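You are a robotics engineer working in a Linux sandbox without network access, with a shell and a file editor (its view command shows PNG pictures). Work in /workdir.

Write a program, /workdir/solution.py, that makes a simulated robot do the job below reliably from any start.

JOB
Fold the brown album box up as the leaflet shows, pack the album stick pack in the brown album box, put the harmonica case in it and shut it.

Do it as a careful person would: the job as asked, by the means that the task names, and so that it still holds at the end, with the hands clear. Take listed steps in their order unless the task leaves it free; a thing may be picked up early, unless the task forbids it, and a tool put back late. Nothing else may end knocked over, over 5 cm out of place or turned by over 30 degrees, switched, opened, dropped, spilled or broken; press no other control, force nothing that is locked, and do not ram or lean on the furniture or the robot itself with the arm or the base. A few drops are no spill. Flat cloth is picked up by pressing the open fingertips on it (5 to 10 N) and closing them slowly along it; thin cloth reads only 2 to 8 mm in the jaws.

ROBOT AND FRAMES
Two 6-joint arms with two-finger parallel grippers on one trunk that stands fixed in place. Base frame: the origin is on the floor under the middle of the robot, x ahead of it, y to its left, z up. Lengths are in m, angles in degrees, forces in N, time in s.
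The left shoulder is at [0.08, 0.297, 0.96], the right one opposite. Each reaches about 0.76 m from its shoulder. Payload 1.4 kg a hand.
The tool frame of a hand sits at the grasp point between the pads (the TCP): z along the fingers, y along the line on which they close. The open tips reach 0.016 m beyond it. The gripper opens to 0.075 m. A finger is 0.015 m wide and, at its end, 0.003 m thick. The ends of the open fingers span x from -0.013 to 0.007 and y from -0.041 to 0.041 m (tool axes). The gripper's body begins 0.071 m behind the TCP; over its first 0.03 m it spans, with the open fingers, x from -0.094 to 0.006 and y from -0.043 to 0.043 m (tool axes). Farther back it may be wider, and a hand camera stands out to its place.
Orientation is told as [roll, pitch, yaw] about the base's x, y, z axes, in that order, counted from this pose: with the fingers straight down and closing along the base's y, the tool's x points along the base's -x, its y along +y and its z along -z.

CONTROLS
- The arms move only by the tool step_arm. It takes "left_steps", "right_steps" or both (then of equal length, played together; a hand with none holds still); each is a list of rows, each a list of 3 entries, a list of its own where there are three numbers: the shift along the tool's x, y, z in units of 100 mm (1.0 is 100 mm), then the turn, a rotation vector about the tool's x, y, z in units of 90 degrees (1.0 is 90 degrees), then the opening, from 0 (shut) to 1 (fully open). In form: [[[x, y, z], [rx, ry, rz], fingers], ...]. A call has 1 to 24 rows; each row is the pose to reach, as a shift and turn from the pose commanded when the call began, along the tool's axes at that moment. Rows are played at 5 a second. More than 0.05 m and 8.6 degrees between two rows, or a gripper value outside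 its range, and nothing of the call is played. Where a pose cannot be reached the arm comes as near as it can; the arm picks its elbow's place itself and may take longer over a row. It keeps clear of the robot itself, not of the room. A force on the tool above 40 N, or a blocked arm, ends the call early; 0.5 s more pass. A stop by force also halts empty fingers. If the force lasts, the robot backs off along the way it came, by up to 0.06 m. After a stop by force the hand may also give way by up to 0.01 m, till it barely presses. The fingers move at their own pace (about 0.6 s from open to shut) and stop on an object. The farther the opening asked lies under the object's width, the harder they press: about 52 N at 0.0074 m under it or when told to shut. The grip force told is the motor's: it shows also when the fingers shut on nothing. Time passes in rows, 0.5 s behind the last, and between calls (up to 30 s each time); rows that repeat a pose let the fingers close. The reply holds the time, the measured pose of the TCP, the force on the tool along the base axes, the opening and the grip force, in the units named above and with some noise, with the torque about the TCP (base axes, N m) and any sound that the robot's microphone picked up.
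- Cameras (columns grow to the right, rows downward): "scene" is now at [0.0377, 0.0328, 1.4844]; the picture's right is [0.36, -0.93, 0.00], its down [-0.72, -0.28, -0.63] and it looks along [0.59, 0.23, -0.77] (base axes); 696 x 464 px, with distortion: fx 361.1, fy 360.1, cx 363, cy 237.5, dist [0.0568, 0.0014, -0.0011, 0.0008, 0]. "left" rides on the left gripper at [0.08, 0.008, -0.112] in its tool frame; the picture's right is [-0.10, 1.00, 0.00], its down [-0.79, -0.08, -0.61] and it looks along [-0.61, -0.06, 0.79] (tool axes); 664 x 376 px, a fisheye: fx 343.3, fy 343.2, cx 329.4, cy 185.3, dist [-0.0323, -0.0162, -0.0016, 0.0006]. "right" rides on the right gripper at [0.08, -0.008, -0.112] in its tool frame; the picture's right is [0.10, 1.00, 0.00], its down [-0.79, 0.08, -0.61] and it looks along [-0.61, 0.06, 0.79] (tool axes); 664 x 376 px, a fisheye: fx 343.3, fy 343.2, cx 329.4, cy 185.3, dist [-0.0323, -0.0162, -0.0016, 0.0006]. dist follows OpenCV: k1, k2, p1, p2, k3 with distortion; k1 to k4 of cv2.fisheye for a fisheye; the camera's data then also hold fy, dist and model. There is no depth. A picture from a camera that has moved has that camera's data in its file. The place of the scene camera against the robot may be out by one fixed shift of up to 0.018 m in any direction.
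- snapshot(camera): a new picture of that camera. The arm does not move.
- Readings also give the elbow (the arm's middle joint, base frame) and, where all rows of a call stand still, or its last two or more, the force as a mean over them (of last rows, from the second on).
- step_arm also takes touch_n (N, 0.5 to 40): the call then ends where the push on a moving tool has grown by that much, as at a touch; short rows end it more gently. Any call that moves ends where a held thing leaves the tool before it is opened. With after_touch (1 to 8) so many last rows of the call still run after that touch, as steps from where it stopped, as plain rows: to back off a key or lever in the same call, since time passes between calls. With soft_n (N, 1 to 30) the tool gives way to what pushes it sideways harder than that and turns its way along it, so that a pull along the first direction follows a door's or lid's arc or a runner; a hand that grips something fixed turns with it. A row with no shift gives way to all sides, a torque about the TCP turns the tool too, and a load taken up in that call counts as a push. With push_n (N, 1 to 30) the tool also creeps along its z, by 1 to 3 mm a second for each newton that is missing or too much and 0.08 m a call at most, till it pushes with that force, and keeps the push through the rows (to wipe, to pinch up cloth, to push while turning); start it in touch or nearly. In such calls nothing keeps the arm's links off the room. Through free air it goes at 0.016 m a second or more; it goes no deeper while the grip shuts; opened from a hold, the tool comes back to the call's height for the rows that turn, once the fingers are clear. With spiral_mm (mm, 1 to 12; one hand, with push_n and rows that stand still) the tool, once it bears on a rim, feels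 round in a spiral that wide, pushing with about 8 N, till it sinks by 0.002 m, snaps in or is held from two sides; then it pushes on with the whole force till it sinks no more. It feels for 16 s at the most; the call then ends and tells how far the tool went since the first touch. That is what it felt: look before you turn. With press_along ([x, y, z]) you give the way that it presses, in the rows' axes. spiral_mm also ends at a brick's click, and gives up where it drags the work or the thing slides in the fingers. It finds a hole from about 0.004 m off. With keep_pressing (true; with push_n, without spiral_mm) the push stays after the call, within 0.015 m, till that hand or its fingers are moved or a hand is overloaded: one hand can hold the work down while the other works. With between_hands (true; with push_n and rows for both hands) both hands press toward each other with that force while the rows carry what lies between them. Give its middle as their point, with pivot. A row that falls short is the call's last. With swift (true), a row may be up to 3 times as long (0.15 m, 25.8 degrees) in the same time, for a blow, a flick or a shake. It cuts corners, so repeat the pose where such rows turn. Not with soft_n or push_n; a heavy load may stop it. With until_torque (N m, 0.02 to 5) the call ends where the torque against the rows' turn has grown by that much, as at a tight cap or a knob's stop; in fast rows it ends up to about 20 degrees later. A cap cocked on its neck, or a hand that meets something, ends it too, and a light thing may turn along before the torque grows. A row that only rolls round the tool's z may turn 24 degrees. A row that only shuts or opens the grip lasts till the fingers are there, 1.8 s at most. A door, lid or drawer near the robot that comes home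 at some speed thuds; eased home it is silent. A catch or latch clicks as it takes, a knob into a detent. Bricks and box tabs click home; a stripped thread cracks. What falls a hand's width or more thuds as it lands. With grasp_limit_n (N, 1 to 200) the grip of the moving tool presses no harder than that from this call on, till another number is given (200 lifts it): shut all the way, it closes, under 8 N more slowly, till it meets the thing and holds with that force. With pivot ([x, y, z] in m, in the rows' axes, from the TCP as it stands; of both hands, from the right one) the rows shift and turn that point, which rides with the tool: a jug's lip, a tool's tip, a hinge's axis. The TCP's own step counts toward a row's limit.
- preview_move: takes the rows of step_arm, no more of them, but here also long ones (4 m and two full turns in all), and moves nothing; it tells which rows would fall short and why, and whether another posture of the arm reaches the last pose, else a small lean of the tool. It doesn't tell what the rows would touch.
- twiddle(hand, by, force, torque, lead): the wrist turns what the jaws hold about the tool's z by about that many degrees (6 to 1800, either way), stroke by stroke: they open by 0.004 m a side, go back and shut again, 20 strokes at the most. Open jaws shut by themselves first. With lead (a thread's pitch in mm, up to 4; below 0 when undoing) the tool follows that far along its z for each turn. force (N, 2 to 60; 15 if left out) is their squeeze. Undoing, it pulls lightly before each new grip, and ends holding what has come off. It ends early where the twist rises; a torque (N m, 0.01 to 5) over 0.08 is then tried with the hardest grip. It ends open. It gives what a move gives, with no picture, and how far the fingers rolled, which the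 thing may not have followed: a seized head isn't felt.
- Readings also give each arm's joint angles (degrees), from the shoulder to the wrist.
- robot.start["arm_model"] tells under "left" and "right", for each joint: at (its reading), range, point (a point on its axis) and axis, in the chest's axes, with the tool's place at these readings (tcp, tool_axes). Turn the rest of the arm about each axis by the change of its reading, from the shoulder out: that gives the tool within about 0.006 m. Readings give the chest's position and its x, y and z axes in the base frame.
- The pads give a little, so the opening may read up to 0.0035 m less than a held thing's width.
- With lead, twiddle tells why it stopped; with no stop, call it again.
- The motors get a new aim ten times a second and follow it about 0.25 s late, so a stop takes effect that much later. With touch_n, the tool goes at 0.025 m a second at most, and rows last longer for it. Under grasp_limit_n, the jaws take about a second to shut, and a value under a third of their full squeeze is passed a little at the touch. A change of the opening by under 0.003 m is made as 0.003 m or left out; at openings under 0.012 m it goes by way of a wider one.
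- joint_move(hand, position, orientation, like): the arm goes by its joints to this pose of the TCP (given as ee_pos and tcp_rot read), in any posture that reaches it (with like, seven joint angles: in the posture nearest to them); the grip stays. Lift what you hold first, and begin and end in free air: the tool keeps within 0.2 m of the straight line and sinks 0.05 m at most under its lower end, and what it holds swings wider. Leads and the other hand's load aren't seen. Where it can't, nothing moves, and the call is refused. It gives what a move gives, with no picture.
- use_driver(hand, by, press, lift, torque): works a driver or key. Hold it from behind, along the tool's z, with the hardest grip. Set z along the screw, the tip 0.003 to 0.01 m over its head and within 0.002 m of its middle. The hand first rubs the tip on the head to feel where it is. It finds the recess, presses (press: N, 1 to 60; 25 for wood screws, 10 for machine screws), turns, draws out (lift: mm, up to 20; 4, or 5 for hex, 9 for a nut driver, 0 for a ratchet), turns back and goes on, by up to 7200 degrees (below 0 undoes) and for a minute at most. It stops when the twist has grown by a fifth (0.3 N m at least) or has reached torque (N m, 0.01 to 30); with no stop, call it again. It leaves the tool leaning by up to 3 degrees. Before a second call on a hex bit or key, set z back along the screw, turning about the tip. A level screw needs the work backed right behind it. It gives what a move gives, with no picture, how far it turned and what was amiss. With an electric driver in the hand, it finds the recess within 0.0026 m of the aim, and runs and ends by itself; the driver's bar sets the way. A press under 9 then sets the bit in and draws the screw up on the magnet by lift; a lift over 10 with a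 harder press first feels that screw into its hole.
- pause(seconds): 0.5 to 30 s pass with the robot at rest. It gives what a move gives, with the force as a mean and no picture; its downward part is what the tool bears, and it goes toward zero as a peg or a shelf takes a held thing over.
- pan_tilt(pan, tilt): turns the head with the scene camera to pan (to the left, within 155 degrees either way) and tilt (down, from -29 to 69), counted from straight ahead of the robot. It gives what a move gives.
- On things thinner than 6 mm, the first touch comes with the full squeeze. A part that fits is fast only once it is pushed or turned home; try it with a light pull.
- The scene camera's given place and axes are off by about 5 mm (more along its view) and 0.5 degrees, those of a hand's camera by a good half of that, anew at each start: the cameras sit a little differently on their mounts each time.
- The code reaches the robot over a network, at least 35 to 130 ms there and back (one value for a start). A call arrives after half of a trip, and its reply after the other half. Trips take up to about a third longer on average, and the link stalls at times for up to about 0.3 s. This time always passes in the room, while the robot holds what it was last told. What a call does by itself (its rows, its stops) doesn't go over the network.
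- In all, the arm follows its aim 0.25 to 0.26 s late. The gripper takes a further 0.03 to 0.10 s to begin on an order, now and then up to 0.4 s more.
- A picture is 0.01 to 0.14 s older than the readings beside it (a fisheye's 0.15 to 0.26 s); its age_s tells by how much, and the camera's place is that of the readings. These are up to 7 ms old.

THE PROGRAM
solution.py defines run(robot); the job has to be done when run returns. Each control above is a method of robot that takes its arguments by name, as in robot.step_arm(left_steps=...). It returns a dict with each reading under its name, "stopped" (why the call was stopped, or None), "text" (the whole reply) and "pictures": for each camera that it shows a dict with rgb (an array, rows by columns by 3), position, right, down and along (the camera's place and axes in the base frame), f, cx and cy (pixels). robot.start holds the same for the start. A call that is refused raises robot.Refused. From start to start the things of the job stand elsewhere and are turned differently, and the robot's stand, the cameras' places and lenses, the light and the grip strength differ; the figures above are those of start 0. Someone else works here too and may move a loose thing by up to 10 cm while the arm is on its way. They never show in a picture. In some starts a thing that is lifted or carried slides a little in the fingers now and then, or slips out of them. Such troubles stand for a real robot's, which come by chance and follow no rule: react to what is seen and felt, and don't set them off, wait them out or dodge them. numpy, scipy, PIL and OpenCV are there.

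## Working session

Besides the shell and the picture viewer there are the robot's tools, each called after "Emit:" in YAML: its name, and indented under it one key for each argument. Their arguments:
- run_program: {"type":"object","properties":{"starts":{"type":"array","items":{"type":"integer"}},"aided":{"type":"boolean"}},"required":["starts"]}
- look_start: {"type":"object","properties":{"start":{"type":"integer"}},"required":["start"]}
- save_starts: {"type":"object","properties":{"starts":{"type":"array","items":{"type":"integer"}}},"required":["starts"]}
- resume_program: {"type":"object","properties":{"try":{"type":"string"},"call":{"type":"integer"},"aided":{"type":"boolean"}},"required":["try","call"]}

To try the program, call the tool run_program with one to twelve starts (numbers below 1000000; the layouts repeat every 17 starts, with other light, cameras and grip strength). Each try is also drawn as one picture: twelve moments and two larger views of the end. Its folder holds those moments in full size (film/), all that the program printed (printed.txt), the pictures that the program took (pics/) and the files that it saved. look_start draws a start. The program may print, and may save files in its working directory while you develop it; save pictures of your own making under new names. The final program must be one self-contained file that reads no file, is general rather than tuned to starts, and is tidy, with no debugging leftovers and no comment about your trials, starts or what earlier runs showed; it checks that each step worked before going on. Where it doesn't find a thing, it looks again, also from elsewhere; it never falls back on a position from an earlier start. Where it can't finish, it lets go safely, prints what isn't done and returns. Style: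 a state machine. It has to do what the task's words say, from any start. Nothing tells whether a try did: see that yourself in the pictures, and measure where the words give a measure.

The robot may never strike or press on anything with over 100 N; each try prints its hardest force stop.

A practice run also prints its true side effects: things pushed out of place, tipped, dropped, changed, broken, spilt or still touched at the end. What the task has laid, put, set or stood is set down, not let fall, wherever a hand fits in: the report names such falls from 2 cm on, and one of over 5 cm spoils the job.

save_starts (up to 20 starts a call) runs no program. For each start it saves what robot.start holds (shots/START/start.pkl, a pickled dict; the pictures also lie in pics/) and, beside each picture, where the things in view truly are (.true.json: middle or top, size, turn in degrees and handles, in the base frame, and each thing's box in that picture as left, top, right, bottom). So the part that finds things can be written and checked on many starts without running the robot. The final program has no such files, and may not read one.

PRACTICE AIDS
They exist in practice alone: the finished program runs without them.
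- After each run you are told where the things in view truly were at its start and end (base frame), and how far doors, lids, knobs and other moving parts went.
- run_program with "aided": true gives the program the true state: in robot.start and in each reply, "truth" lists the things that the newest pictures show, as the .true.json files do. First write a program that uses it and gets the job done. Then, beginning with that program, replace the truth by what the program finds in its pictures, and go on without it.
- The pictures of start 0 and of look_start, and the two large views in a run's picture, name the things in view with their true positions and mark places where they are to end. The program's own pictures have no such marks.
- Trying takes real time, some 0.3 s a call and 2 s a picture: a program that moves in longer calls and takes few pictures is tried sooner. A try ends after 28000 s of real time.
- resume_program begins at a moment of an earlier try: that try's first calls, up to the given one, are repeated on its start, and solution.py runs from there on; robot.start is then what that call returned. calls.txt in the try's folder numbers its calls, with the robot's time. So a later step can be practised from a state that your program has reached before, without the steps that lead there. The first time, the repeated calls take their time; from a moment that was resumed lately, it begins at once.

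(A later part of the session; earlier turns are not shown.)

```bash
cd /workdir/dev; cat src/30_est.py src/40_arm.py
```

```text
# ---------------------------------------------------------------- pictures

def finger_outline(sign):
    """Points and directions along the contour of a fully open fingertip, in the tool frame."""
    corners = np.array([(-23.8, 37.8, -6), (-6, 37.8, 16), (5.4, 37.8, 16), (5.4, 40.7, 16), (5.4, 44.7, -6)])
    corners = corners * (1, sign, 1) / 1000
    shares = (np.linspace(0, 0.85, 9), np.linspace(0.2, 0.8, 7), np.linspace(0.4, 0.6, 3), np.linspace(0.12, 1, 12))
    steps = np.diff(corners, axis=0)
    return (np.vstack([c + np.outer(k, d) for c, d, k in zip(corners, steps, shares)]),
            np.vstack([np.tile(d, (len(k), 1)) for d, k in zip(steps, shares)]))


def paint_hull(mask, camera, corners):
    i, j = np.triu_indices(len(corners), 1)
    k = np.linspace(0, 1, 6)[:, None, None]
    points = (corners[i] * k + corners[j] * (1 - k)).reshape(-1, 3)
    points = points[(points - camera.place) @ camera.axes[2] > 0.005]
    if len(points) > 2:
        cv2.fillConvexPoly(mask, cv2.convexHull(camera.project(points).astype(np.int32)), 1)


def hand_hulls(width):
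    w = width / 2
    finger = np.array([(0.006, w, 0.017), (-0.008, w, 0.017), (0.006, w + 0.003, 0.017), (-0.008, w + 0.003, 0.017),
                       (0.006, w, -0.062), (-0.09, w, -0.062), (0.006, w + 0.019, -0.062), (-0.09, w + 0.01, -0.062)])
    reach = max(0.045, w + 0.02)
    body = np.array([(x, y, z) for x in (-0.094, 0.007) for y in (-reach, reach) for z in (-0.068, -0.1)])
    return [finger, finger * (1, -1, 1), body]


CUBE = np.array([(x, y, z) for x in (-1, 1) for y in (-1, 1) for z in (-1, 1)], float)
PLATFORM = (np.array([-0.3, -0.43, 0.80]), np.array([0.168, 0.43, 0.895]))


def step_along(image, blind, pixels, normals, reach, least):
    """For each pixel, how far along its normal the image falls most steeply, and whether it does at all."""
    k = np.arange(-reach - 2, reach + 2.01, 0.5)
    grid = pixels[:, None] + normals[:, None] * k[None, :, None]
    aside = (normals[:, ::-1] * (1.5, -1.5))[:, None]
    profile = (sample(image, grid) + sample(image, grid + aside) + sample(image, grid - aside)) / 3
    fall = np.where(sample(blind, grid[:, 3:-3]) > 0, 0, profile[:, :-6] - profile[:, 6:])
    k = k[3:-3]
    best = np.clip(np.argmax(fall * (1 - 0.3 * (k / (reach + 1)) ** 2), 1), 1, len(k) - 2)
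    a, b, c = (fall[np.arange(len(best)), best + i] for i in (-1, 0, 1))
    shift = k[best] + np.clip(0.25 * (a - c) / np.minimum(a - 2 * b + c, -1e-6), -0.5, 0.5)
    return shift, (b > least) & (a > 0) & (c > 0)


class View:
    """One picture with the arms' readings at that time."""

    def __init__(self, name, picture, arms):
        self.name, self.picture, self.arms = name, picture, arms
        self.rgb = cv2.GaussianBlur(picture["rgb"].astype(np.float32), (0, 0), 0.7)
        self.brown = (self.rgb[..., 0] - self.rgb[..., 2]) / (self.rgb.sum(2) + 25)
        self.blind = None


# ---------------------------------------------------------------- what is known of the arms, cameras and card

class Belief:
    """Kalman filter over the errors of arms and cameras, the card's place and its creases' angles."""

    FLEX = np.array([0, 0.03, 0.02, 0.4, 0.9, 0.7])       # degrees a N m that the readings miss
    PLAY = np.array([0.2, 0.05, 0.02, 0.05, 0.05, 0.04])   # degrees that a link trails its motor
    ARM = ([(0, s) for s in (1, 1.5, 2, 3.5, 1.5, 3.5)]                              # joint zeros
           + [(0, 12), (0, 6), (0, 4), (0, 0.4), (-0.7, 0.6), (0, 0.3)]              # root
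           + [(0, s) for s in (2.3, 2.3, 3.6, 0.3, 0.3, 0.3)]                        # camera mount
           + [(-0.4, 0.2), (0, 0.8), (-1.8, 0.9)])                                   # lens
    SCENE = [(0, s) for s in (12, 12, 14, 0.6, 0.6, 0.6, 0.5)]
    JITTER = (0.35, 0.35, 0.35, 0.1, 0.1, 0.1)

    def __init__(self, start):
        blocks = {"left": self.ARM, "right": self.ARM, "scene": self.SCENE, "box": [(0, 1)] * 3,
                  "creases": [(0, 0.05)] * len(CREASES), "jitter": [(0, s) for s in self.JITTER]}
        ends = np.cumsum([len(b) for b in blocks.values()])
        self.part = {name: np.arange(end - len(b), end) for (name, b), end in zip(blocks.items(), ends)}
        prior = np.array(sum(blocks.values(), []), float)
        self.x, self.cov = prior[:, 0].copy(), np.diag(prior[:, 1] ** 2)
        self.mount = {}
        for hand in ROOT:
            picture, R = start["pictures"][hand], from_rpy(start[hand + "_tcp_rot"])
            axes = np.array([picture["right"], picture["down"], picture["along"]], float)
            self.mount[hand] = ((np.array(picture["position"]) - start[hand + "_ee_pos"]) @ R, axes @ R)

    # -- the card

    @property
    def box(self):
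        return self.x[self.part["box"]]

    def angles(self, x=None):
        return dict(zip(CREASES, (self.x if x is None else x)[self.part["creases"]]))

    def frames(self, x=None):
        x = self.x if x is None else x
        return CARD.frames(x[self.part["box"]], self.angles(x))

    def slot(self, crease):
        return self.part["creases"][CREASES.index(crease)]

    def reset(self, index, value, spread):
        index = np.atleast_1d(index)
        self.x[index] = value
        self.cov[index, :] = self.cov[:, index] = 0
        self.cov[index, index] = np.square(spread)

    def loosen(self, index, spread):
        self.cov[index, index] += np.square(spread)

    # -- the arms

    def link_error(self, hand, q, lag, load, x=None):
        zeros = (self.x if x is None else x)[self.part[hand][:6]]
        return zeros + self.FLEX * (gravity_torque(hand, q) + load) - self.PLAY * lag

    def root_error(self, hand, x=None):
        e = (self.x if x is None else x)[self.part[hand][6:12]]
        return e[:3] / 1000, rot(e[3:])

    def true_tool(self, hand, q, lag, load, x=None):
        p, R = forward(hand, q + self.link_error(hand, q, lag, load, x))[:2]
        shift, turn = self.root_error(hand, x)
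        return ROOT[hand] + shift + turn @ (p - ROOT[hand]), turn @ R

    def link_angles(self, hand, p, R):
        """Angles of the links that put the tool truly at this pose, and the arm's slack."""
        shift, turn = self.root_error(hand)
        return inverse(hand, ROOT[hand] + (p - ROOT[hand] - shift) @ turn, turn.T @ R)

    # -- the cameras

    def camera(self, view, x=None):
        """The camera of a view and, for a hand's camera, the tool's pose."""
        x = self.x if x is None else x
        e, jitter, picture = x[self.part[view.name]], x[self.part["jitter"]], view.picture
        if view.name == "scene":
            axes = np.array([picture["right"], picture["down"], picture["along"]], float)
            place = np.array(picture["position"]) + (e[:3] + jitter[:3]) / 1000
            return Camera(picture, place, rot(e[3:6] + jitter[3:] / 5) @ axes, (e[6], 0, 0)), None
        p, R = self.true_tool(view.name, *view.arms[view.name][:3], x)
        p, R = p + jitter[:3] / 1000, rot(jitter[3:]) @ R
        place, axes = self.mount[view.name]
        place = p + R @ (place + e[12:15] @ axes / 1000)
        return Camera(picture, place, rot(e[15:18]).T @ axes @ R.T, e[18:21]), (p, R)

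    def admit(self, view):
        """Starts work on a new picture and marks the pixels that the robot covers."""
        self.reset(self.part["jitter"], 0, self.JITTER)
        camera, _ = self.camera(view)
        mask = np.zeros(view.brown.shape, np.uint8)
        for hand, (q, lag, load, width) in view.arms.items():
            p, R = self.true_tool(hand, q, lag, load)
            for hull in hand_hulls(width):
                paint_hull(mask, camera, hull @ R.T + p)
            joints = forward(hand, q)[2]
            limbs = [(joints[0] - EZ * 0.06, joints[1]), (joints[1], joints[2]), (joints[2], joints[3])]
            if hand != view.name:
                limbs += [(joints[3], joints[4]), (joints[4], p + R @ (-0.044, 0, -0.11))]
                paint_hull(mask, camera, np.vstack([CUBE * 0.025 + (0.08, 0, -0.12), (-0.04, 0, -0.14)]) @ R.T + p)
            for a, b in limbs[:2 if hand == view.name else None]:
                paint_hull(mask, camera, np.vstack([a + CUBE * 0.036, b + CUBE * 0.036]))
        low, high = PLATFORM
        for y in np.linspace(low[1], high[1], 9)[:-1]:
            corners = [(x, y + dy, z) for x in (0.0, high[0]) for dy in (0, high[1] / 4) for z in (low[2], high[2])]
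            paint_hull(mask, camera, np.array(corners))
        if camera.fisheye:
            rows, columns = np.indices(mask.shape)
            mask[np.hypot(columns - camera.middle[0], rows - camera.middle[1]) > 335] = 1
        view.blind = cv2.dilate(mask, np.ones((7, 7), np.uint8)).astype(np.float32)

    def solve(self, residual, used, start, scale):
        """Robust iterated update from the present belief; gives the new state and its covariance."""
        x = start.copy()
        for _ in range(3):
            r = residual(x)
            J = np.empty((len(r), len(used)))
            for k, i in enumerate(used):
                y = x.copy()
                y[i] += 0.01
                J[:, k] = (residual(y) - r) / 0.01
            weight = 1 / (1 + (r / scale) ** 2) / max(scale, 0.8) ** 2
            info = J.T @ (J * weight[:, None])
            gain = self.cov[:, used] @ np.linalg.inv(np.eye(len(used)) + info @ self.cov[np.ix_(used, used)])
            x = self.x + gain @ (info @ (x - self.x)[used] - J.T @ (weight * r))
        cov = self.cov - gain @ info @ self.cov[used]
        return x, (cov + cov.T) / 2

    def fit_fingers(self, view):
        """Learns how a hand's camera is mounted from the open fingertips in its picture."""
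        camera, (p, R) = self.camera(view)
        red = view.rgb[..., 0] / 200
        level = np.log(red + 0.05)
        shifts = np.stack(np.meshgrid(*[np.arange(-18, 19.0)] * 2), -1).reshape(-1, 1, 2)
        found = []
        for sign in (1, -1):
            points, along = finger_outline(sign)
            pixels = camera.project(points @ R.T + p)
            normals = unit((camera.project((points + along * 0.01) @ R.T + p) - pixels)[:, ::-1] * (1, -1))
            normals *= np.sign(((pixels - pixels.mean(0)) * normals).sum())
            rise = sample(level, pixels + shifts + normals * 2) - sample(level, pixels + shifts - normals * 2)
            score = np.minimum(rise, 0.6).mean(1)
            if score.max() < 0.45:
                return False
            pixels = pixels + shifts[score.argmax()]
            shift, ok = step_along(red, np.zeros_like(red), pixels, -normals, 3, 0.06)
            found.append((points[ok], (pixels - normals * shift[:, None])[ok], normals[ok]))
        points, targets, normals = (np.vstack(a) for a in zip(*found))

        def residual(x):
            seen, (p, R) = self.camera(view, x)
            return ((seen.project(points @ R.T + p) - targets) * normals).sum(1)

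        x = self.x
        for scale in (10, 2, 1):
            x, cov = self.solve(residual, self.part[view.name][12:], x, scale)
        if np.median(abs(residual(x))) > 0.5:
            return False
        self.x, self.cov = x, cov
        return True

    def unknowns(self, view):
        loose = [i for i in self.part["creases"] if self.cov[i, i] > 0.01]
        return np.concatenate([self.part[view.name], self.part["box"], self.part["jitter"], loose]).astype(int)

    def align(self, view, span):
        """Slides and turns the card's contour over the picture; gives pixel pairs for the best overlay."""
        camera, _ = self.camera(view)
        which, pixels, normals, free = CARD.contours(self.frames(), camera)
        which, pixels, normals = which[free], pixels[free], normals[free]
        level = cv2.GaussianBlur(np.clip((view.brown - 0.09) / 0.05, -1, 1) * (1 - view.blind), (0, 0), 2.5)
        shifts = np.stack(np.meshgrid(*[np.arange(-span, span + 1, 4.0)] * 2), -1).reshape(-1, 1, 2)
        best = (-np.inf, None)
        for turn in np.arange(-6, 6.1, 2):
            turned = (pixels - camera.middle) @ rot(EZ * turn)[:2, :2] + camera.middle
            at, n = turned[::3] + shifts, normals[::3] * 5
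            score = ((sample(level, at - n) - sample(level, at + n)) * camera.inside(at)).sum(1)
            if score.max() > best[0]:
                best = (score.max(), turned + shifts[score.argmax()])
        return which, best[1], normals

    def fit_card(self, view, reaches, span=0):
        """Fits the card's contour to a picture; gives the state, its covariance and the share that fits."""
        used, x, cov, share = self.unknowns(view), self.x, self.cov, 0.0

        def residual(x):
            return ((self.camera(view, x)[0].project(CARD.points(self.frames(x), which)) - targets) * normals).sum(1)

        if span:
            which, targets, normals = self.align(view, span)
            x, cov = self.solve(residual, used, x, 10)
        for reach in reaches:
            which, pixels, normals, free = CARD.contours(self.frames(x), self.camera(view, x)[0])
            free &= sample(view.blind, pixels) == 0
            if free.sum() < 20:
                return self.x, self.cov, 0.0, 0
            which, pixels, normals = which[free], pixels[free], normals[free]
            shift, ok = step_along(view.brown, view.blind, pixels, normals, reach, 0.05)
            which, targets, normals = which[ok], (pixels + normals * shift[:, None])[ok], normals[ok]
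            x, cov = self.solve(residual, used, x, 0.25 * reach)
            share = (abs(residual(x)) < 1.2).sum() / len(ok)
        return x, cov, share, len(ok)


# ---------------------------------------------------------------- moving the arms

class Pose:
    """A point of the tool at a place, with the tool's axes, its opening and the push that it is to give."""

    def __init__(self, at, R, width, point=TIP, push=(0, 0, 0), twist=(0, 0, 0), aim=None):
        self.at, self.R, self.width, self.point = np.asarray(at, float), R, width, np.asarray(point, float)
        self.push, self.twist = np.asarray(push, float), np.asarray(twist, float)
        self.aim = width if aim is None else aim        # the opening that is asked for

    @property
    def tcp(self):
        return self.at - self.R @ self.point

    def but(self, **changes):
        fields = dict(vars(self), aim=None) if "width" in changes else vars(self)
        return Pose(**{**fields, **changes})

    def towards(self, other, k):
        mixed = {name: value + (getattr(other, name) - value) * k for name, value in vars(self).items()}
        return Pose(**{**mixed, "R": self.R @ rot(rotvec(self.R.T @ other.R) * k)})


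def row_count(a, b):
    """The number of rows that the step from one command to another takes."""
    return int(max(np.linalg.norm(b[0] - a[0]) / 0.047, np.linalg.norm(rotvec(a[1].T @ b[1])) / 8.3)) + 1


def between(a, b, count):
    turn = rotvec(a[1].T @ b[1])
    return [(a[0] + (b[0] - a[0]) * k, a[1] @ rot(turn * k), b[2]) for k in np.arange(1, count + 1) / count]


class Arm:
    """Turns true poses into commands that allow for the soft joints and their friction."""

    def __init__(self, hand, rig):
        self.hand, self.rig = hand, rig
        self.stiction = np.array([0.15, 0.3, 0.35, 0.45, 0.45, 0.3])
        self.command = self.read()
        self.opening = min(FULL_OPEN, self.width)
        self.drift = np.zeros(6)
        self.push, self.twist, self.load = np.zeros(3), np.zeros(3), np.zeros(6)

    def read(self):
        return np.array(self.rig.reply[self.hand + "_ee_pos"]), from_rpy(self.rig.reply[self.hand + "_tcp_rot"])

    @property
    def q(self):
        return inverse(self.hand, *self.read())[0]

    @property
    def width(self):
        return self.rig.reply[self.hand + "_gripper_width"]

    def friction(self, q, load=0):
        return self.stiction + 0.07 * abs(gravity_torque(self.hand, q) + load) / STIFFNESS

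    def strain(self):
        return inverse(self.hand, *self.command)[0] - self.q

    def state(self):
        q = self.q
        lag = np.clip((self.strain() + self.load / STIFFNESS) / self.friction(q, self.load), -1, 1)
        return q, lag, self.load, self.width

    def tool(self):
        return self.rig.belief.true_tool(self.hand, *self.state()[:3])

    def here(self, point=TIP):
        p, R = self.tool()
        return Pose(p + R @ point, R, self.width, point, self.push, self.twist, self.opening)

    def felt(self, point=TIP):
        """The push that the tool gives at this point, from how far the joints trail their commands."""
        q = self.q
        p, R, points, axes = forward(self.hand, q)
        friction = self.friction(q, self.load)
        lever = np.cross(axes, p + R @ point - points) / (STIFFNESS * friction)[:, None]
        return np.linalg.lstsq(lever, self.strain() / friction - self.drift, rcond=None)[0]

    def motor_angles(self, pose):
        """The readings at which the tool truly has this pose, and the load on the joints there."""
        belief = self.rig.belief
        q = belief.link_angles(self.hand, pose.tcp, pose.R)[0]
        p, R, points, axes = forward(self.hand, q)
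        load = -(np.cross(axes, p + R @ pose.point - points) @ pose.push + axes @ pose.twist)
        return q - belief.link_error(self.hand, q, 0, load), load

    def plan(self, way, speed, spin, start=None):
        """Commands, five a second, along straight lines through the poses of `way`."""
        last = start or self.here(way[0].point)
        before, rows = self.motor_angles(last)[0], []
        for goal in way:
            count = max(np.linalg.norm(goal.at - last.at) / speed, np.linalg.norm(rotvec(last.R.T @ goal.R)) / spin,
                        np.linalg.norm(goal.push - last.push) / 25, 0.01)
            count = int(np.ceil(count * 5))
            for k in range(1, count + 1):
                pose = last.towards(goal, k / count)
                q, self.load = self.motor_angles(pose)
                self.drift = np.clip(self.drift + (q - before) / 0.1, -1, 1)
                give = self.drift * (self.friction(q, self.load) + Belief.PLAY) - self.load / STIFFNESS
                row = (*forward(self.hand, q + give)[:2], pose.aim)
                rows += between(rows[-1], row, row_count(rows[-1], row)) if rows else [row]
                before = q
            last = goal
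        self.push, self.twist = last.push, last.twist
        return rows

    def glide(self, *way, speed=0.08, spin=35, dwell=0, start=None, **options):
        rows = self.plan(way, speed, spin, start)
        return self.rig.play({self: rows + rows[-1:] * dwell}, **options)

    def jump(self, pose):
        """A quick move by the joints, through free air."""
        before, q = self.q, self.motor_angles(pose)[0]
        self.drift = np.clip((q - before) / 0.5, -1, 1)
        p, R = forward(self.hand, q + self.drift * self.friction(q))[:2]
        self.rig.call("joint_move", hand=self.hand, position=p.tolist(), orientation=to_rpy(R).tolist())
        self.push, self.twist, self.load = np.zeros(3), np.zeros(3), np.zeros(6)
        self.command = self.read() if self.rig.reply["stopped"] else (p, R)
        if not self.rig.reply["stopped"]:
            excess = np.clip(self.strain() * self.drift - self.friction(q), -0.3, 0.3)
            self.stiction = np.maximum(self.stiction + 0.15 * excess * (abs(q - before) > 3), 0.05)
        return not self.rig.reply["stopped"]


class Rig:
    """The robot with its latest readings."""

    def __init__(self, robot):
        self.robot, self.reply = robot, robot.start
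        self.belief = Belief(robot.start)
        self.arms = {hand: Arm(hand, self) for hand in ROOT}

    def call(self, control, **arguments):
        self.reply = {**self.reply, **getattr(self.robot, control)(**arguments)}
        return self.reply

    def play(self, plans, **options):
        """Sends planned commands; tells whether all of them were played."""
        length = max(len(rows) for rows in plans.values())
        plans = {arm: (rows + rows[-1:] * length)[:length] for arm, rows in plans.items()}
        for _ in range(length // 24 + 12):
            lead = max(row_count(arm.command, rows[0]) for arm, rows in plans.items())
            plans = {arm: between(arm.command, rows[0], lead) + rows[1:] for arm, rows in plans.items()}
            steps = {}
            for arm, rows in plans.items():
                p0, R0 = arm.command
                steps[arm.hand + "_steps"] = [[((p - p0) @ R0 * 10).tolist(), (rotvec(R0.T @ R) / 90).tolist(),
                                               float(np.clip(aim / FULL_OPEN, 0, 1))] for p, R, aim in rows[:24]]
            reply = self.call("step_arm", **steps, **options)
            stop = reply["stopped"] or ""
            cut_short = stop or "out of reach" in reply["text"]
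            for arm, rows in plans.items():
                arm.command, arm.opening = (arm.read() if cut_short else rows[:24][-1][:2]), rows[:24][-1][2]
            if cut_short and "held thing" not in stop:
                return False
            done = int(re.search(r"row (\d+)", stop).group(1)) - 1 if stop else 24
            plans = {arm: rows[done:] for arm, rows in plans.items() if rows[done:]}
            if not plans:
                return True
        return False

    def view(self, name):
        picture = self.call("snapshot", camera=name)["pictures"][name]
        view = View(name, picture, {hand: arm.state() for hand, arm in self.arms.items()})
        self.belief.admit(view)
        return view
```

```bash
cd /workdir/dev; cat dbg.py xp.py f1.py
```

```text
# ---- development helpers
import json, pickle, os, time
np.set_printoptions(precision=1, suppress=True, linewidth=220)
LOG = open('log.txt', 'w') if os.path.exists('solution.py') and not os.path.exists('dev') else None
def P(*a): print(*a, file=LOG, flush=True)
TN = {'left side':'side L','right side':'side R','left front ear':'front ear L','right front ear':'front ear R','left back ear':'back ear L','right back ear':'back ear R','front wall':'front','wall top':'top','inner wall':'inner','back wall':'back','lid':'lid','lid flap':'flap','left lid wing':'wing L','right lid wing':'wing R'}
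def things(tr):
    if not tr: return {}
    tr = tr['things'] if isinstance(tr, dict) else tr
    return {t['name'].replace('brown album box', '').strip() or 'box': t for t in tr}
def short(n): return ''.join(w[0] for w in n.split()) if ' ' in n else n
def tstate(r):
    T = things(r.get('truth'))
    return ' '.join('%s=%.0f' % (short(TN[k]), t['now']) for k, t in sorted(T.items()) if 'now' in t and abs(t['now']) > 0.7) + (' box(%.0f,%.0f,%.0f,z%.0f,t%s)' % (T['box']['centre'][0]*1e3, T['box']['centre'][1]*1e3, T['box']['yaw'], T['box']['centre'][2]*1e3-741, T['box']['tilt']) if 'box' in T else '')
def bstate(b): return ' '.join('%s=%.0f' % (short(k), a) for k, a in b.angles().items() if abs(a) > 0.7) + ' box%s' % b.box
def overlay(b, view, sc=1, x=None):
    im = cv2.resize(view.picture['rgb'][:, :, ::-1], None, fx=sc, fy=sc, interpolation=cv2.INTER_CUBIC)
    sel, uv, nr, bg = CARD.contours(b.frames(x), b.camera(view, x)[0])
    m = cv2.resize(view.blind.astype(np.uint8), None, fx=sc, fy=sc); cv2.drawContours(im, cv2.findContours(m, cv2.RETR_LIST, cv2.CHAIN_APPROX_NONE)[0], -1, (255, 0, 0), 1)
    for p, k in zip(uv, bg): cv2.circle(im, tuple(np.round(((p+.5)*sc-.5)*16).astype(int)), 12, (0, 0, 255) if k else (0, 255, 0), -1, cv2.LINE_AA, 4)
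    return im if view.name == 'scene' else cv2.rotate(im, cv2.ROTATE_180)
_call = Rig.call
def _counted(self, control, **k):
    self.n = getattr(self, 'n', 0) + 1; r = _call(self, control, **k)
    if r['stopped'] and 'held thing' not in r['stopped']: P('  STOP', self.n, control, r['stopped'][:90])
    for l in r['text'].split('\n'):
        if 'out of reach' in l or 'hear' in l:
            P('  TEXT', self.n, l.replace('out of reach, approached as far as the arm can', 'OOR')[:130]); self.bad = getattr(self, 'bad', 0) + ('reach' in l)
            if self.bad > 5: raise SystemExit
    return r
Rig.call = _counted

def ori(az, tilt=0, roll=0, side=0): return rot(EZ*az) @ rot(EX*side) @ rot(-EY*tilt) @ rot(EZ*roll) @ DOWN
def W(b, x, y, z):
    F = b.frames(); return F[1][0] + F[0][0] @ np.array([x, y, z]) / 1000
def inbox(b, p):
    F = b.frames(); return (p - F[1][0]) @ F[0][0] * 1000
SEEN = {}
def look(rig, name, save=False):
    b = rig.belief; v = rig.view(name); k = SEEN.get(name, 0); SEEN[name] = k + 1
    if name != 'scene' and not SEEN.get(name + 'f') and rig.arms[name].width > 0.074: SEEN[name + 'f'] = b.fit_fingers(v)
    x, cov, share, n = b.fit_card(v, (10, 6, 3, 3) if k == 0 else (8, 4, 3), 44 if k < 3 else 0)
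    if share > 0.6: b.x, b.cov = x, cov
    else: P('  look', name, 'share %.2f' % share, n)
    if save: cv2.imwrite('v%03d_%s.png' % (rig.n, name), overlay(b, v))
    return v
def park(rig, h):
    s = np.sign(ROOT[h][1]); rig.arms[h].jump(Pose(ROOT[h] + [0.16, 0.22 * s, 0.03], ori(50 * s), 0.075))
def setup(robot, hands=('left',)):
    rig = Rig(robot); b = rig.belief; T = things(robot.start['truth'])['box']
    b.reset(b.part['box'], [T['centre'][0] * 1e3, T['centre'][1] * 1e3, T['yaw']], [2, 2, 0.7])
    for h in ROOT: rig.arms[h].jump(rig.arms[h].here().but(at=rig.arms[h].here().at + EZ * 0.005))
    for h in hands:
        park(rig, 'left' if h == 'right' else 'right')
        for (x, y, z), tilt, roll, side in (((-10, 30, 150), 10, 0, 0), ((-30, -20, 110), 20, 70, 10), ((-20, 60, 120), 0, -70, -10), ((-10, -40, 90), 30, -20, 0)):
            t = W(b, x, y, z); t[0] = max(t[0], 0.33); v = t - ROOT[h]; az = np.arctan2(v[1], v[0]) / RAD
            rig.arms[h].jump(Pose(t, ori(az, tilt + (15 if h == 'right' else 0), roll, side), 0.075)); rig.call('pause', seconds=0.5); look(rig, h)
    return rig, b
PIV = {'lid flap': (0, 283.7), 'wall top': (0, -130.6), 'front wall': (0, -81.7), 'back wall': (0, 81.7), 'lid': (0, 130.6), 'left side': (-96.6, 0), 'right side': (96.6, 0)}
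def truepose(T):
    ks = [k for k in PIV if k in T and abs(T[k]['pivot'][2] - 0.7415) < 0.0016]
    A = np.array([(0, 0)] + [PIV[k] for k in ks]) @ [1, 1j]; Bq = np.array([T['box']['centre'][:2]] + [T[k]['pivot'][:2] for k in ks]) @ [1e3, 1e3j]
    z = ((Bq - Bq.mean()) * np.conj(A - A.mean())).sum() + 6000 * np.exp(1j * T['box']['yaw'] * RAD); z /= abs(z); c = Bq.mean() - z * A.mean()
    return np.array([c.real, c.imag, np.angle(z) / RAD])
def mirror(rig, box=False):
    """copy the true angles (and the box's place) into the belief"""
    b = rig.belief; T = things(rig.reply.get('truth'))
    for k, t in T.items():
        if 'now' in t: b.reset(b.slot(TN[k]), t['now'], 0.05 if abs(t['now']) < 0.3 else 0.5)
    if box and 'box' in T:
        if not hasattr(rig, 'off'): rig.off = b.box - truepose(T)
        b.reset(b.part['box'], truepose(T) + rig.off, [1, 1, 0.4])

LENGTH = {"side": 49.2, "wing": 42.2, "flap": 43.3, "inner": 52.3, "front": 49.0}
WIDE = 75.0
PRESS = 17


class Straddle:
    """A hand set across a crease; places are (out, up) in mm from the middle of the crease."""

    def __init__(self, frames, crease, along, flip, lean, afloat=False):
        parent, point, out, _ = PANELS[crease]
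        self.out = frames[0][0] @ (*out, 0)
        self.axis = np.cross(self.out, EZ)
        self.origin = frames[1][0] + (frames[0][0] @ (*point, THICK / 2) + self.axis * along) / 1000
        if afloat:
            R, offset = (part[NAMES.index(parent)] for part in frames)
            self.origin = offset + R @ ((*point, THICK / 2) + self.axis @ frames[0][0] * along) / 1000
            self.slope = np.arcsin((R @ (*out, 0))[2]) / RAD
        self.length, self.flip = LENGTH[crease.split()[0]], flip
        self.upright = rot(self.out * lean) @ np.array([-flip * self.axis, flip * self.out, -EZ]).T
        self.corner = -0.0055 * np.sign(self.upright[2, 0].round(2))

    def edge(self, angle):
        """The lower corner of the panel's free edge."""
        return np.array([self.length * cos(angle) + 1.5 * sin(angle), self.length * sin(angle) - 1.5 * cos(angle)])

    def pose(self, place, aside, tilt, gap, press=0, inward=0, twist=0, squeeze=0):
        """The point of the fingers' end that lies `aside` mm outward of their middle is at `place`."""
        return Pose(self.origin + (self.out * place[0] + EZ * place[1]) / 1000, rot(self.axis * tilt) @ self.upright,
                    gap / 1000, (self.corner, self.flip * aside / 1000, TIP_Z), -EZ * press - self.out * inward,
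                    -self.axis * twist, max(gap - squeeze, 0) / 1000)

    def heel(self, depth, tilt, gap, up=0, **loads):
        """The inner finger stands `depth` mm inside the crease."""
        return self.pose((-depth - 3, 1.5 + up), -gap / 2 - 3, tilt, gap, **loads)

    def toe(self, place, tilt, gap, **loads):
        """The outer fingertip is at `place`."""
        return self.pose(place, gap / 2, tilt, gap, **loads)

    def depth(self, angle):
        """How far inside the crease the inner finger can stand with the outer one clear of the edge."""
        return min(WIDE - self.edge(angle)[0] - 7, self.length + 6)

    def measure(self, at):
        return np.array([(at - self.origin) @ self.out, (at - self.origin)[2]]) * 1000


def stand(arm, grip, angle):
    """Sets the open hand down across the crease; gives where the inner finger stands and the pose."""
    depth = grip.depth(angle)
    arm.glide(grip.heel(depth, -2.3, WIDE, 8))
    pose = grip.heel(depth, -2.3, WIDE, press=3, twist=0.12)
    arm.glide(pose, speed=0.02)
    depth = -grip.measure(arm.here(pose.point).at)[0] - 3
    return depth, grip.heel(depth, -2.3, WIDE, press=3, twist=0.12)


def lift(arm, grip, angle, top):
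    reach = grip.edge(angle)[0]
    arm.glide(grip.toe((reach + 7, 8 + grip.edge(angle)[1]), -4.5, WIDE), grip.toe((reach + 7, 5), -4.5, WIDE))
    arm.glide(grip.toe((reach + 7, -1.5), -4.5, WIDE, press=2.5), grip.toe((reach - 2, -1.5), -4.5, WIDE, press=2, inward=1), speed=0.02); rep('  nudged')
    now = grip.measure(arm.here(grip.toe((0, 0), 0, WIDE).point).at)[0]
    grip.origin = grip.origin + grip.out * min(0, now - reach) / 1000
    depth = WIDE - max(now, reach)
    last = grip.heel(depth, -3.5, WIDE, press=3, twist=0.12)
    angles = np.arange(angle, 100.0)
    x, z = grip.edge(angles) + [[depth + 3], [-1.5]]
    overlap = max(0.0, z[0] + 3)
    spans = np.sqrt(x * x + z * z - overlap ** 2)
    tilts = (np.arctan2(z, x) - np.arctan2(overlap, spans)) / RAD
    way = [grip.heel(depth, -2.3, WIDE, press=20, twist=0.2),
           grip.heel(depth, -2.3, spans[0] - 3, press=20, twist=0.2, inward=4, squeeze=15)]
    arm.glide(*way, dwell=4, start=last, grasp_limit_n=17); rep('  squeezed')
    slack = arm.width * 1000 - (spans[0] - 3)
    rise = [grip.heel(depth, t, np.interp(t, tilts[:tilts.argmax()], spans[:tilts.argmax()]) - 3 + slack, press=21, inward=3, squeeze=3 + (t + 2.3) / 8)
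            for t in np.linspace(-2.3, top, 5)[1:]]
    arm.glide(*rise, start=way[-1], spin=45, grasp_limit_n=200); rep('  tilted')
    loose = grip.heel(depth, top, WIDE, press=6)
    arm.glide(loose, dwell=2, start=rise[-1])
    arm.glide(grip.heel(depth, 0, WIDE, press=1), grip.heel(depth, 0, WIDE, 35), start=loose)


def scoop(arm, grip, angle, top):
    reach, height = grip.edge(angle)
    bite, middle = height, 0.62 * grip.length * cos(angle)
    gap = 2 * (reach + 7 - middle)
    arm.glide(grip.pose((middle, 35), 0, -3, gap), grip.pose((middle, 10), 0, -3, gap))
    last = grip.pose((middle, 1), 0, -3, gap, press=4)
    arm.glide(last, speed=0.02); rep('  down')
    last = grip.pose((middle, 1), 0, -3, gap / 2, press=4, squeeze=WIDE)
    arm.glide(last, start=last, dwell=7, grasp_limit_n=20); rep('  shut')
    way = []
    for a in np.linspace(angle + 12, 90, 9):
        x, z = grip.edge(a)
        way.append(grip.toe((x, z - bite), 0, bite * cos(a) / sin(a) + 3 / sin(a), press=3, squeeze=10))
    arm.glide(*way, start=last, speed=0.025, grasp_limit_n=200); last = way[-1]; rep('  scooped')
    r = grip.length - bite
    way = [grip.pose((-r * sin(t), r * cos(t)), 0, t, 3, press=2, squeeze=3) for t in (0, top / 2, top)]
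    arm.glide(*way, start=last); rep('  tilted')
    back = [grip.pose((-r * sin(t), r * cos(t)), 0, t, 3, squeeze=3) for t in (top / 2, 0)]
    arm.glide(*back, grip.pose((10, r + 3), 0, 0, 45), grip.pose((14, 62), 0, 0, 55), start=way[-1], speed=0.04)


def iron(arm, grip, angle, top, goal):
    depth, last = stand(arm, grip, angle)
    foot = np.array([-depth - 3, 1.5])
    if depth * cos(top) < grip.length:
        goal = min(goal, 88 + top + np.arcsin(depth * cos(top) / grip.length) / RAD)
    way = [grip.heel(depth, -2.3, WIDE, press=PRESS), grip.heel(depth, -2.3, depth + grip.edge(angle)[0] + 3, press=PRESS)]
    for a in np.append(np.arange(angle, goal - 2, 4), goal):
        tilt = np.clip(max((a - angle) * 0.4, (a - 65) * 0.65) - 1, 0, top)
        x, z = grip.edge(a) - foot
        span = x * cos(tilt) + z * sin(tilt)
        if a > 90 + tilt:
            x, z = grip.edge(a) * (1 - 9 / grip.length) - foot
            tilt = min(tilt, np.arctan2(z, x) / RAD)
            span = ((depth + 3) * sin(a) + 1.5 * cos(a) + 1.5) / sin(a - tilt)
        way.append(grip.heel(depth, tilt, span - 3, press=PRESS, squeeze=1))
    arm.glide(*way[:2], start=last, grasp_limit_n=8); rep('  stand')
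    for k in range(2, len(way), 8):
        arm.glide(*way[k:k + 8], start=way[k - 1]); rep('  iron %.0f w %.0f' % (angle + 4 * (min(k + 8, len(way)) - 3), way[min(k + 7, len(way) - 1)].width * 1e3))
    arm.rig.call('pause', seconds=6); rep('  kept d %.0f goal %.0f' % (depth, goal))
    away = [grip.heel(depth, tilt, span - 3 + (WIDE - span + 3) * k / 4, press=10) for k in range(1, 5)]
    arm.glide(*away, grip.heel(depth, 0, WIDE, press=2), grip.heel(depth, 0, WIDE, 60), start=way[-1], grasp_limit_n=200)


class Ear:
    """A hand that takes an ear from above and swings it about its upright crease."""

    def __init__(self, frames, crease, flip):
        parent, point, out, _ = PANELS[crease]
        R, offset = (part[NAMES.index(parent)] for part in frames)
        self.out = R @ (*out, 0)
        self.axis = np.cross(self.out, R[:, 2])
        self.up = self.axis * np.sign(self.axis[2])
        self.origin = offset + R @ (np.sign(point[0]) * 127, point[1], THICK / 2) / 1000
        self.flip = flip

    def pose(self, angle, gap, up=0, turn=None, squeeze=0, press=0):
        out = rot(self.axis * angle) @ self.out
        x = rot(self.axis * (angle if turn is None else turn)) @ self.out * self.flip
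        R = np.array([x, np.cross(-self.up, x), -self.up]).T
        return Pose(self.origin + (out * (40 + 5 * self.flip) + self.up * up) / 1000, R, gap / 1000, push=-EZ * press,
                    aim=max(gap - squeeze, 0) / 1000)


def swing(arm, ear, angle, first, goal, hold=5, press=3):
    arm.glide(ear.pose(angle, 45, 40, first), ear.pose(angle, 45, 0, first), dwell=1)
    held = ear.pose(first, 3, squeeze=3)
    arm.glide(ear.pose((angle + first) / 2, 20, 0, first), held, dwell=2, speed=0.03, grasp_limit_n=200); rep('  held')
    way = [ear.pose(a, 3, squeeze=3, press=press) for a in np.linspace(first, goal, 12)]
    arm.glide(*way, start=held, spin=42); rep('  swung')
    arm.rig.call('pause', seconds=hold); rep('  kept')
    rest = goal * 0.57
    arm.glide(*[ear.pose(a, 3, squeeze=3, press=press) for a in np.linspace(goal, max(rest, first), 5)], start=way[-1], spin=42)
    arm.glide(ear.pose(rest, 30, 0, max(rest, first)), ear.pose(rest, 30, 0, max(rest, first)), ear.pose(rest, 30, 50, max(rest, first)))


def polar(r, a):
    return r * np.array([cos(a), sin(a)])


def lip_point(front, lip, s):
    """A point of the inner wall, s mm from its crease, with the front wall and itself at these slopes."""
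    return polar(48.9, front) + polar(6.5, front + 0.25 * (lip - front)) + polar(s, lip)


def track(arm, way, along, start=None, limit=0.02, **options):
    """Follows the poses one by one and makes up for how far the tool trails in one direction."""
    for pose in way:
        last = pose.but(at=pose.at + along * arm.lead)
        arm.glide(last, start=start, **options)
        arm.lead = np.clip(arm.lead + 0.8 * (pose.at - arm.here(pose.point).at) @ along, -limit, limit)
        start = last
        rep('   lead %.0f' % (arm.lead * 1e3))
    return last


class Wall:
    """A hand that holds a side wall from above and pitches the box about its front or back crease."""

    def __init__(self, frames, side, y, flip, lean):
        self.R, self.origin = frames[0][0], frames[1][0]
        self.point = np.array([side * HALF_X, y, 30.0])
        self.axes = rot(-EX * lean) @ np.array([-flip * EY, -flip * EX, -EZ]).T

    def pose(self, pitch, gap=3, back=0, press=0, squeeze=3):
        hinge, turn = np.array([0, -np.sign(pitch) * HALF_Y, THICK / 2]), rot(EX * pitch)
        at = hinge + turn @ (self.point + EZ * back - hinge)
        return Pose(self.origin + self.R @ at / 1000, self.R @ turn @ self.axes, gap / 1000, push=-EZ * press,
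                    aim=max(gap - squeeze, 0) / 1000)


def seize(arm, wall):
    arm.glide(wall.pose(0, 45, 45), wall.pose(0, 45), dwell=1)
    arm.glide(wall.pose(0), dwell=4, grasp_limit_n=200); rep('  seized')


def rock(arm, wall, pitch):
    way = [wall.pose(p, press=2) for p in np.linspace(0, pitch, 9)]
    arm.glide(*way, spin=25); rep('  pitched')
    arm.rig.view('scene')
    arm.rig.call('pause', seconds=5); rep('  kept')
    arm.glide(*way[::-1], wall.pose(0, press=8), start=way[-1], spin=25); rep('  level')


def sweep(arm, grip, holder, wall, pitch=30):
    def tip(place, tilt, gap=0, **k): return grip.pose(place, -gap / 2 - 1.5, tilt, gap, **k)
    def touch(f, l, s): return lip_point(f, l, s) + polar(3, l - 90)
    def hinge(p): return polar(2 * HALF_Y, p) - (2 * HALF_Y, 0)
    def astride(place, tilt, **k):
        return tip(place, tilt, max(9.5, (6 - place[0]) / cos(tilt) - 1.5), **k)
    pitches, taken = np.linspace(0, pitch, 6), holder.here().at
    holder.glide(*[wall.pose(-p, press=1) for p in pitches], spin=25); rep('  nose up')
    start = polar(107, pitch - 2) - polar(30, 65) + hinge(pitch)
    arm.glide(tip(start + (45, 50), -35), tip(start + (16, 0), -35)); rep('  behind')
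    arm.lead = 0
    middle = touch(65, 70, 28) + hinge(pitch)
    way = [tip((start + middle) / 2 + (5, 5), -35, inward=0.2), tip(middle, -30, inward=0.4), tip(touch(78, 86, 30) + hinge(pitch), -20, inward=0.7)]
    last = track(arm, way, grip.out, speed=0.04, limit=0.012)
    plans = {arm: [], holder: []}; held = wall.pose(-pitch, press=1)
    for p in np.linspace(pitch, 0, 16)[1:]:
        goals = tip(touch(78, 86, 30) + hinge(p) + (arm.lead * 1000, 0), -20, inward=1 - p / 100), wall.pose(-p, press=1)
        for a, goal, before in zip((arm, holder), goals, (last, held)):
            command = a.command
            if plans[a]: a.command = plans[a][-1][:2]
            plans[a] += a.plan([goal], 1, 100, before)
            a.command = command
        last, held = goals
    arm.rig.play(plans); holder.glide(wall.pose(0, press=14), start=held); rep('  level')
    grip.origin = grip.origin + (holder.here().at - taken) * (1, 1, 0)
    force, before = 1.5, 0
    for _ in range(30):
        place = grip.measure(arm.here(tip((0, 0), 0, arm.width * 1000).point).at)
        slope = np.arctan2(place[1] - 49, place[0] + (3 if place[1] > 49 else 6.5)) / RAD % 360 + 4
        rep('  slope %.0f force %.1f' % (slope, force))
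        if slope > 238:
            break
        force = np.clip(force + (1.5 if slope - before < 9 else -0.7), 2, 9)
        before, l = slope, min(slope + 20, 262)
        place = polar(6.5, min(l, 180)) + (0, 49) + polar(np.interp(l, (150, 200), (30, 36)), l) + polar(3, l - 90)
        push = dict(inward=force * sin(l - 15), press=-force * cos(l - 15))
        tilt = np.interp(l, (160, 210), (-15, 0))
        pose = tip(place, tilt, np.interp(l, (130, 175), (0, 62)), **push)
        arm.glide(pose, start=last, speed=0.04)
        last = pose
    save(arm.rig, 'hooked')
    height = min(place[1], 16)
    wide = grip.measure(arm.here(tip((0, 0), 0, arm.width * 1000).point).at)[0]
    arm.glide(tip((wide, height), 0, 1.5 - wide, press=5, inward=-3), grip.pose((-3.2, 14), 0, 0, 9.5, squeeze=9.5, press=5), dwell=5, start=last, speed=0.03); rep('  squeezed')
    P(arm.rig.reply['text'])
    arm.glide(grip.pose((-6, 16), 0, 0, 36), dwell=3); rep('  opened')
    arm.glide(grip.pose((-6, 130), 0, 0, 36))


def scoop2(arm, grip, angle, first, top):
    """Gets the outer finger under the raised edge, closes on the panel and turns it up."""
    height = (grip.origin[2] - TABLE) * 1000 - 1.5
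    bite = min((grip.length + 4) * sin(angle - first), (height + grip.edge(angle)[1] - 0.5) / cos(first))

    def pose(a, tilt, spare=0, up=0, **loads):
        sunk = np.clip(grip.edge(a)[1] - grip.edge(angle)[1], 0, height) - np.interp(a, (65, 100), (0, height + 5))
        lean = np.array([-sin(tilt), cos(tilt)])
        gap = (bite * cos(a - tilt) + 3) / sin(a - tilt)
        return grip.toe(grip.edge(a) - (0, sunk) + lean * (up - bite) + (spare, 0), tilt, gap + spare, **loads)

    arm.glide(pose(angle, first, 8, 40), pose(angle, first, 8, 8))
    arm.glide(pose(angle, first, 8), speed=0.03); rep('  down')
    last = pose(angle, first, 0)
    arm.glide(last, speed=0.02, grasp_limit_n=200); rep('  touch')
    for part in np.split(np.linspace(angle, 90 + top, 25)[1:], 4):
        way = [pose(a, max(first, a - 90), squeeze=3) for a in part]
        arm.glide(*way, start=last, speed=0.03); last = way[-1]; rep('  scooped %.0f' % part[-1])
    rest = 0.52 * (90 + top)
    back = [pose(a, max(first, a - 90), squeeze=3).but(at=last.at) for a in (90 + top,)]
    r = grip.length - bite
    back = [grip.pose((-r * sin(t), r * cos(t) + 5), 0, t, 3, squeeze=3) for t in (top / 2, 0, first / 2)]
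    arm.glide(*back, grip.toe((grip.edge(rest)[0] + 8, 28), first / 2, 45), grip.toe((grip.edge(rest)[0] + 12, 62), 0, 55), start=last, speed=0.04)
```

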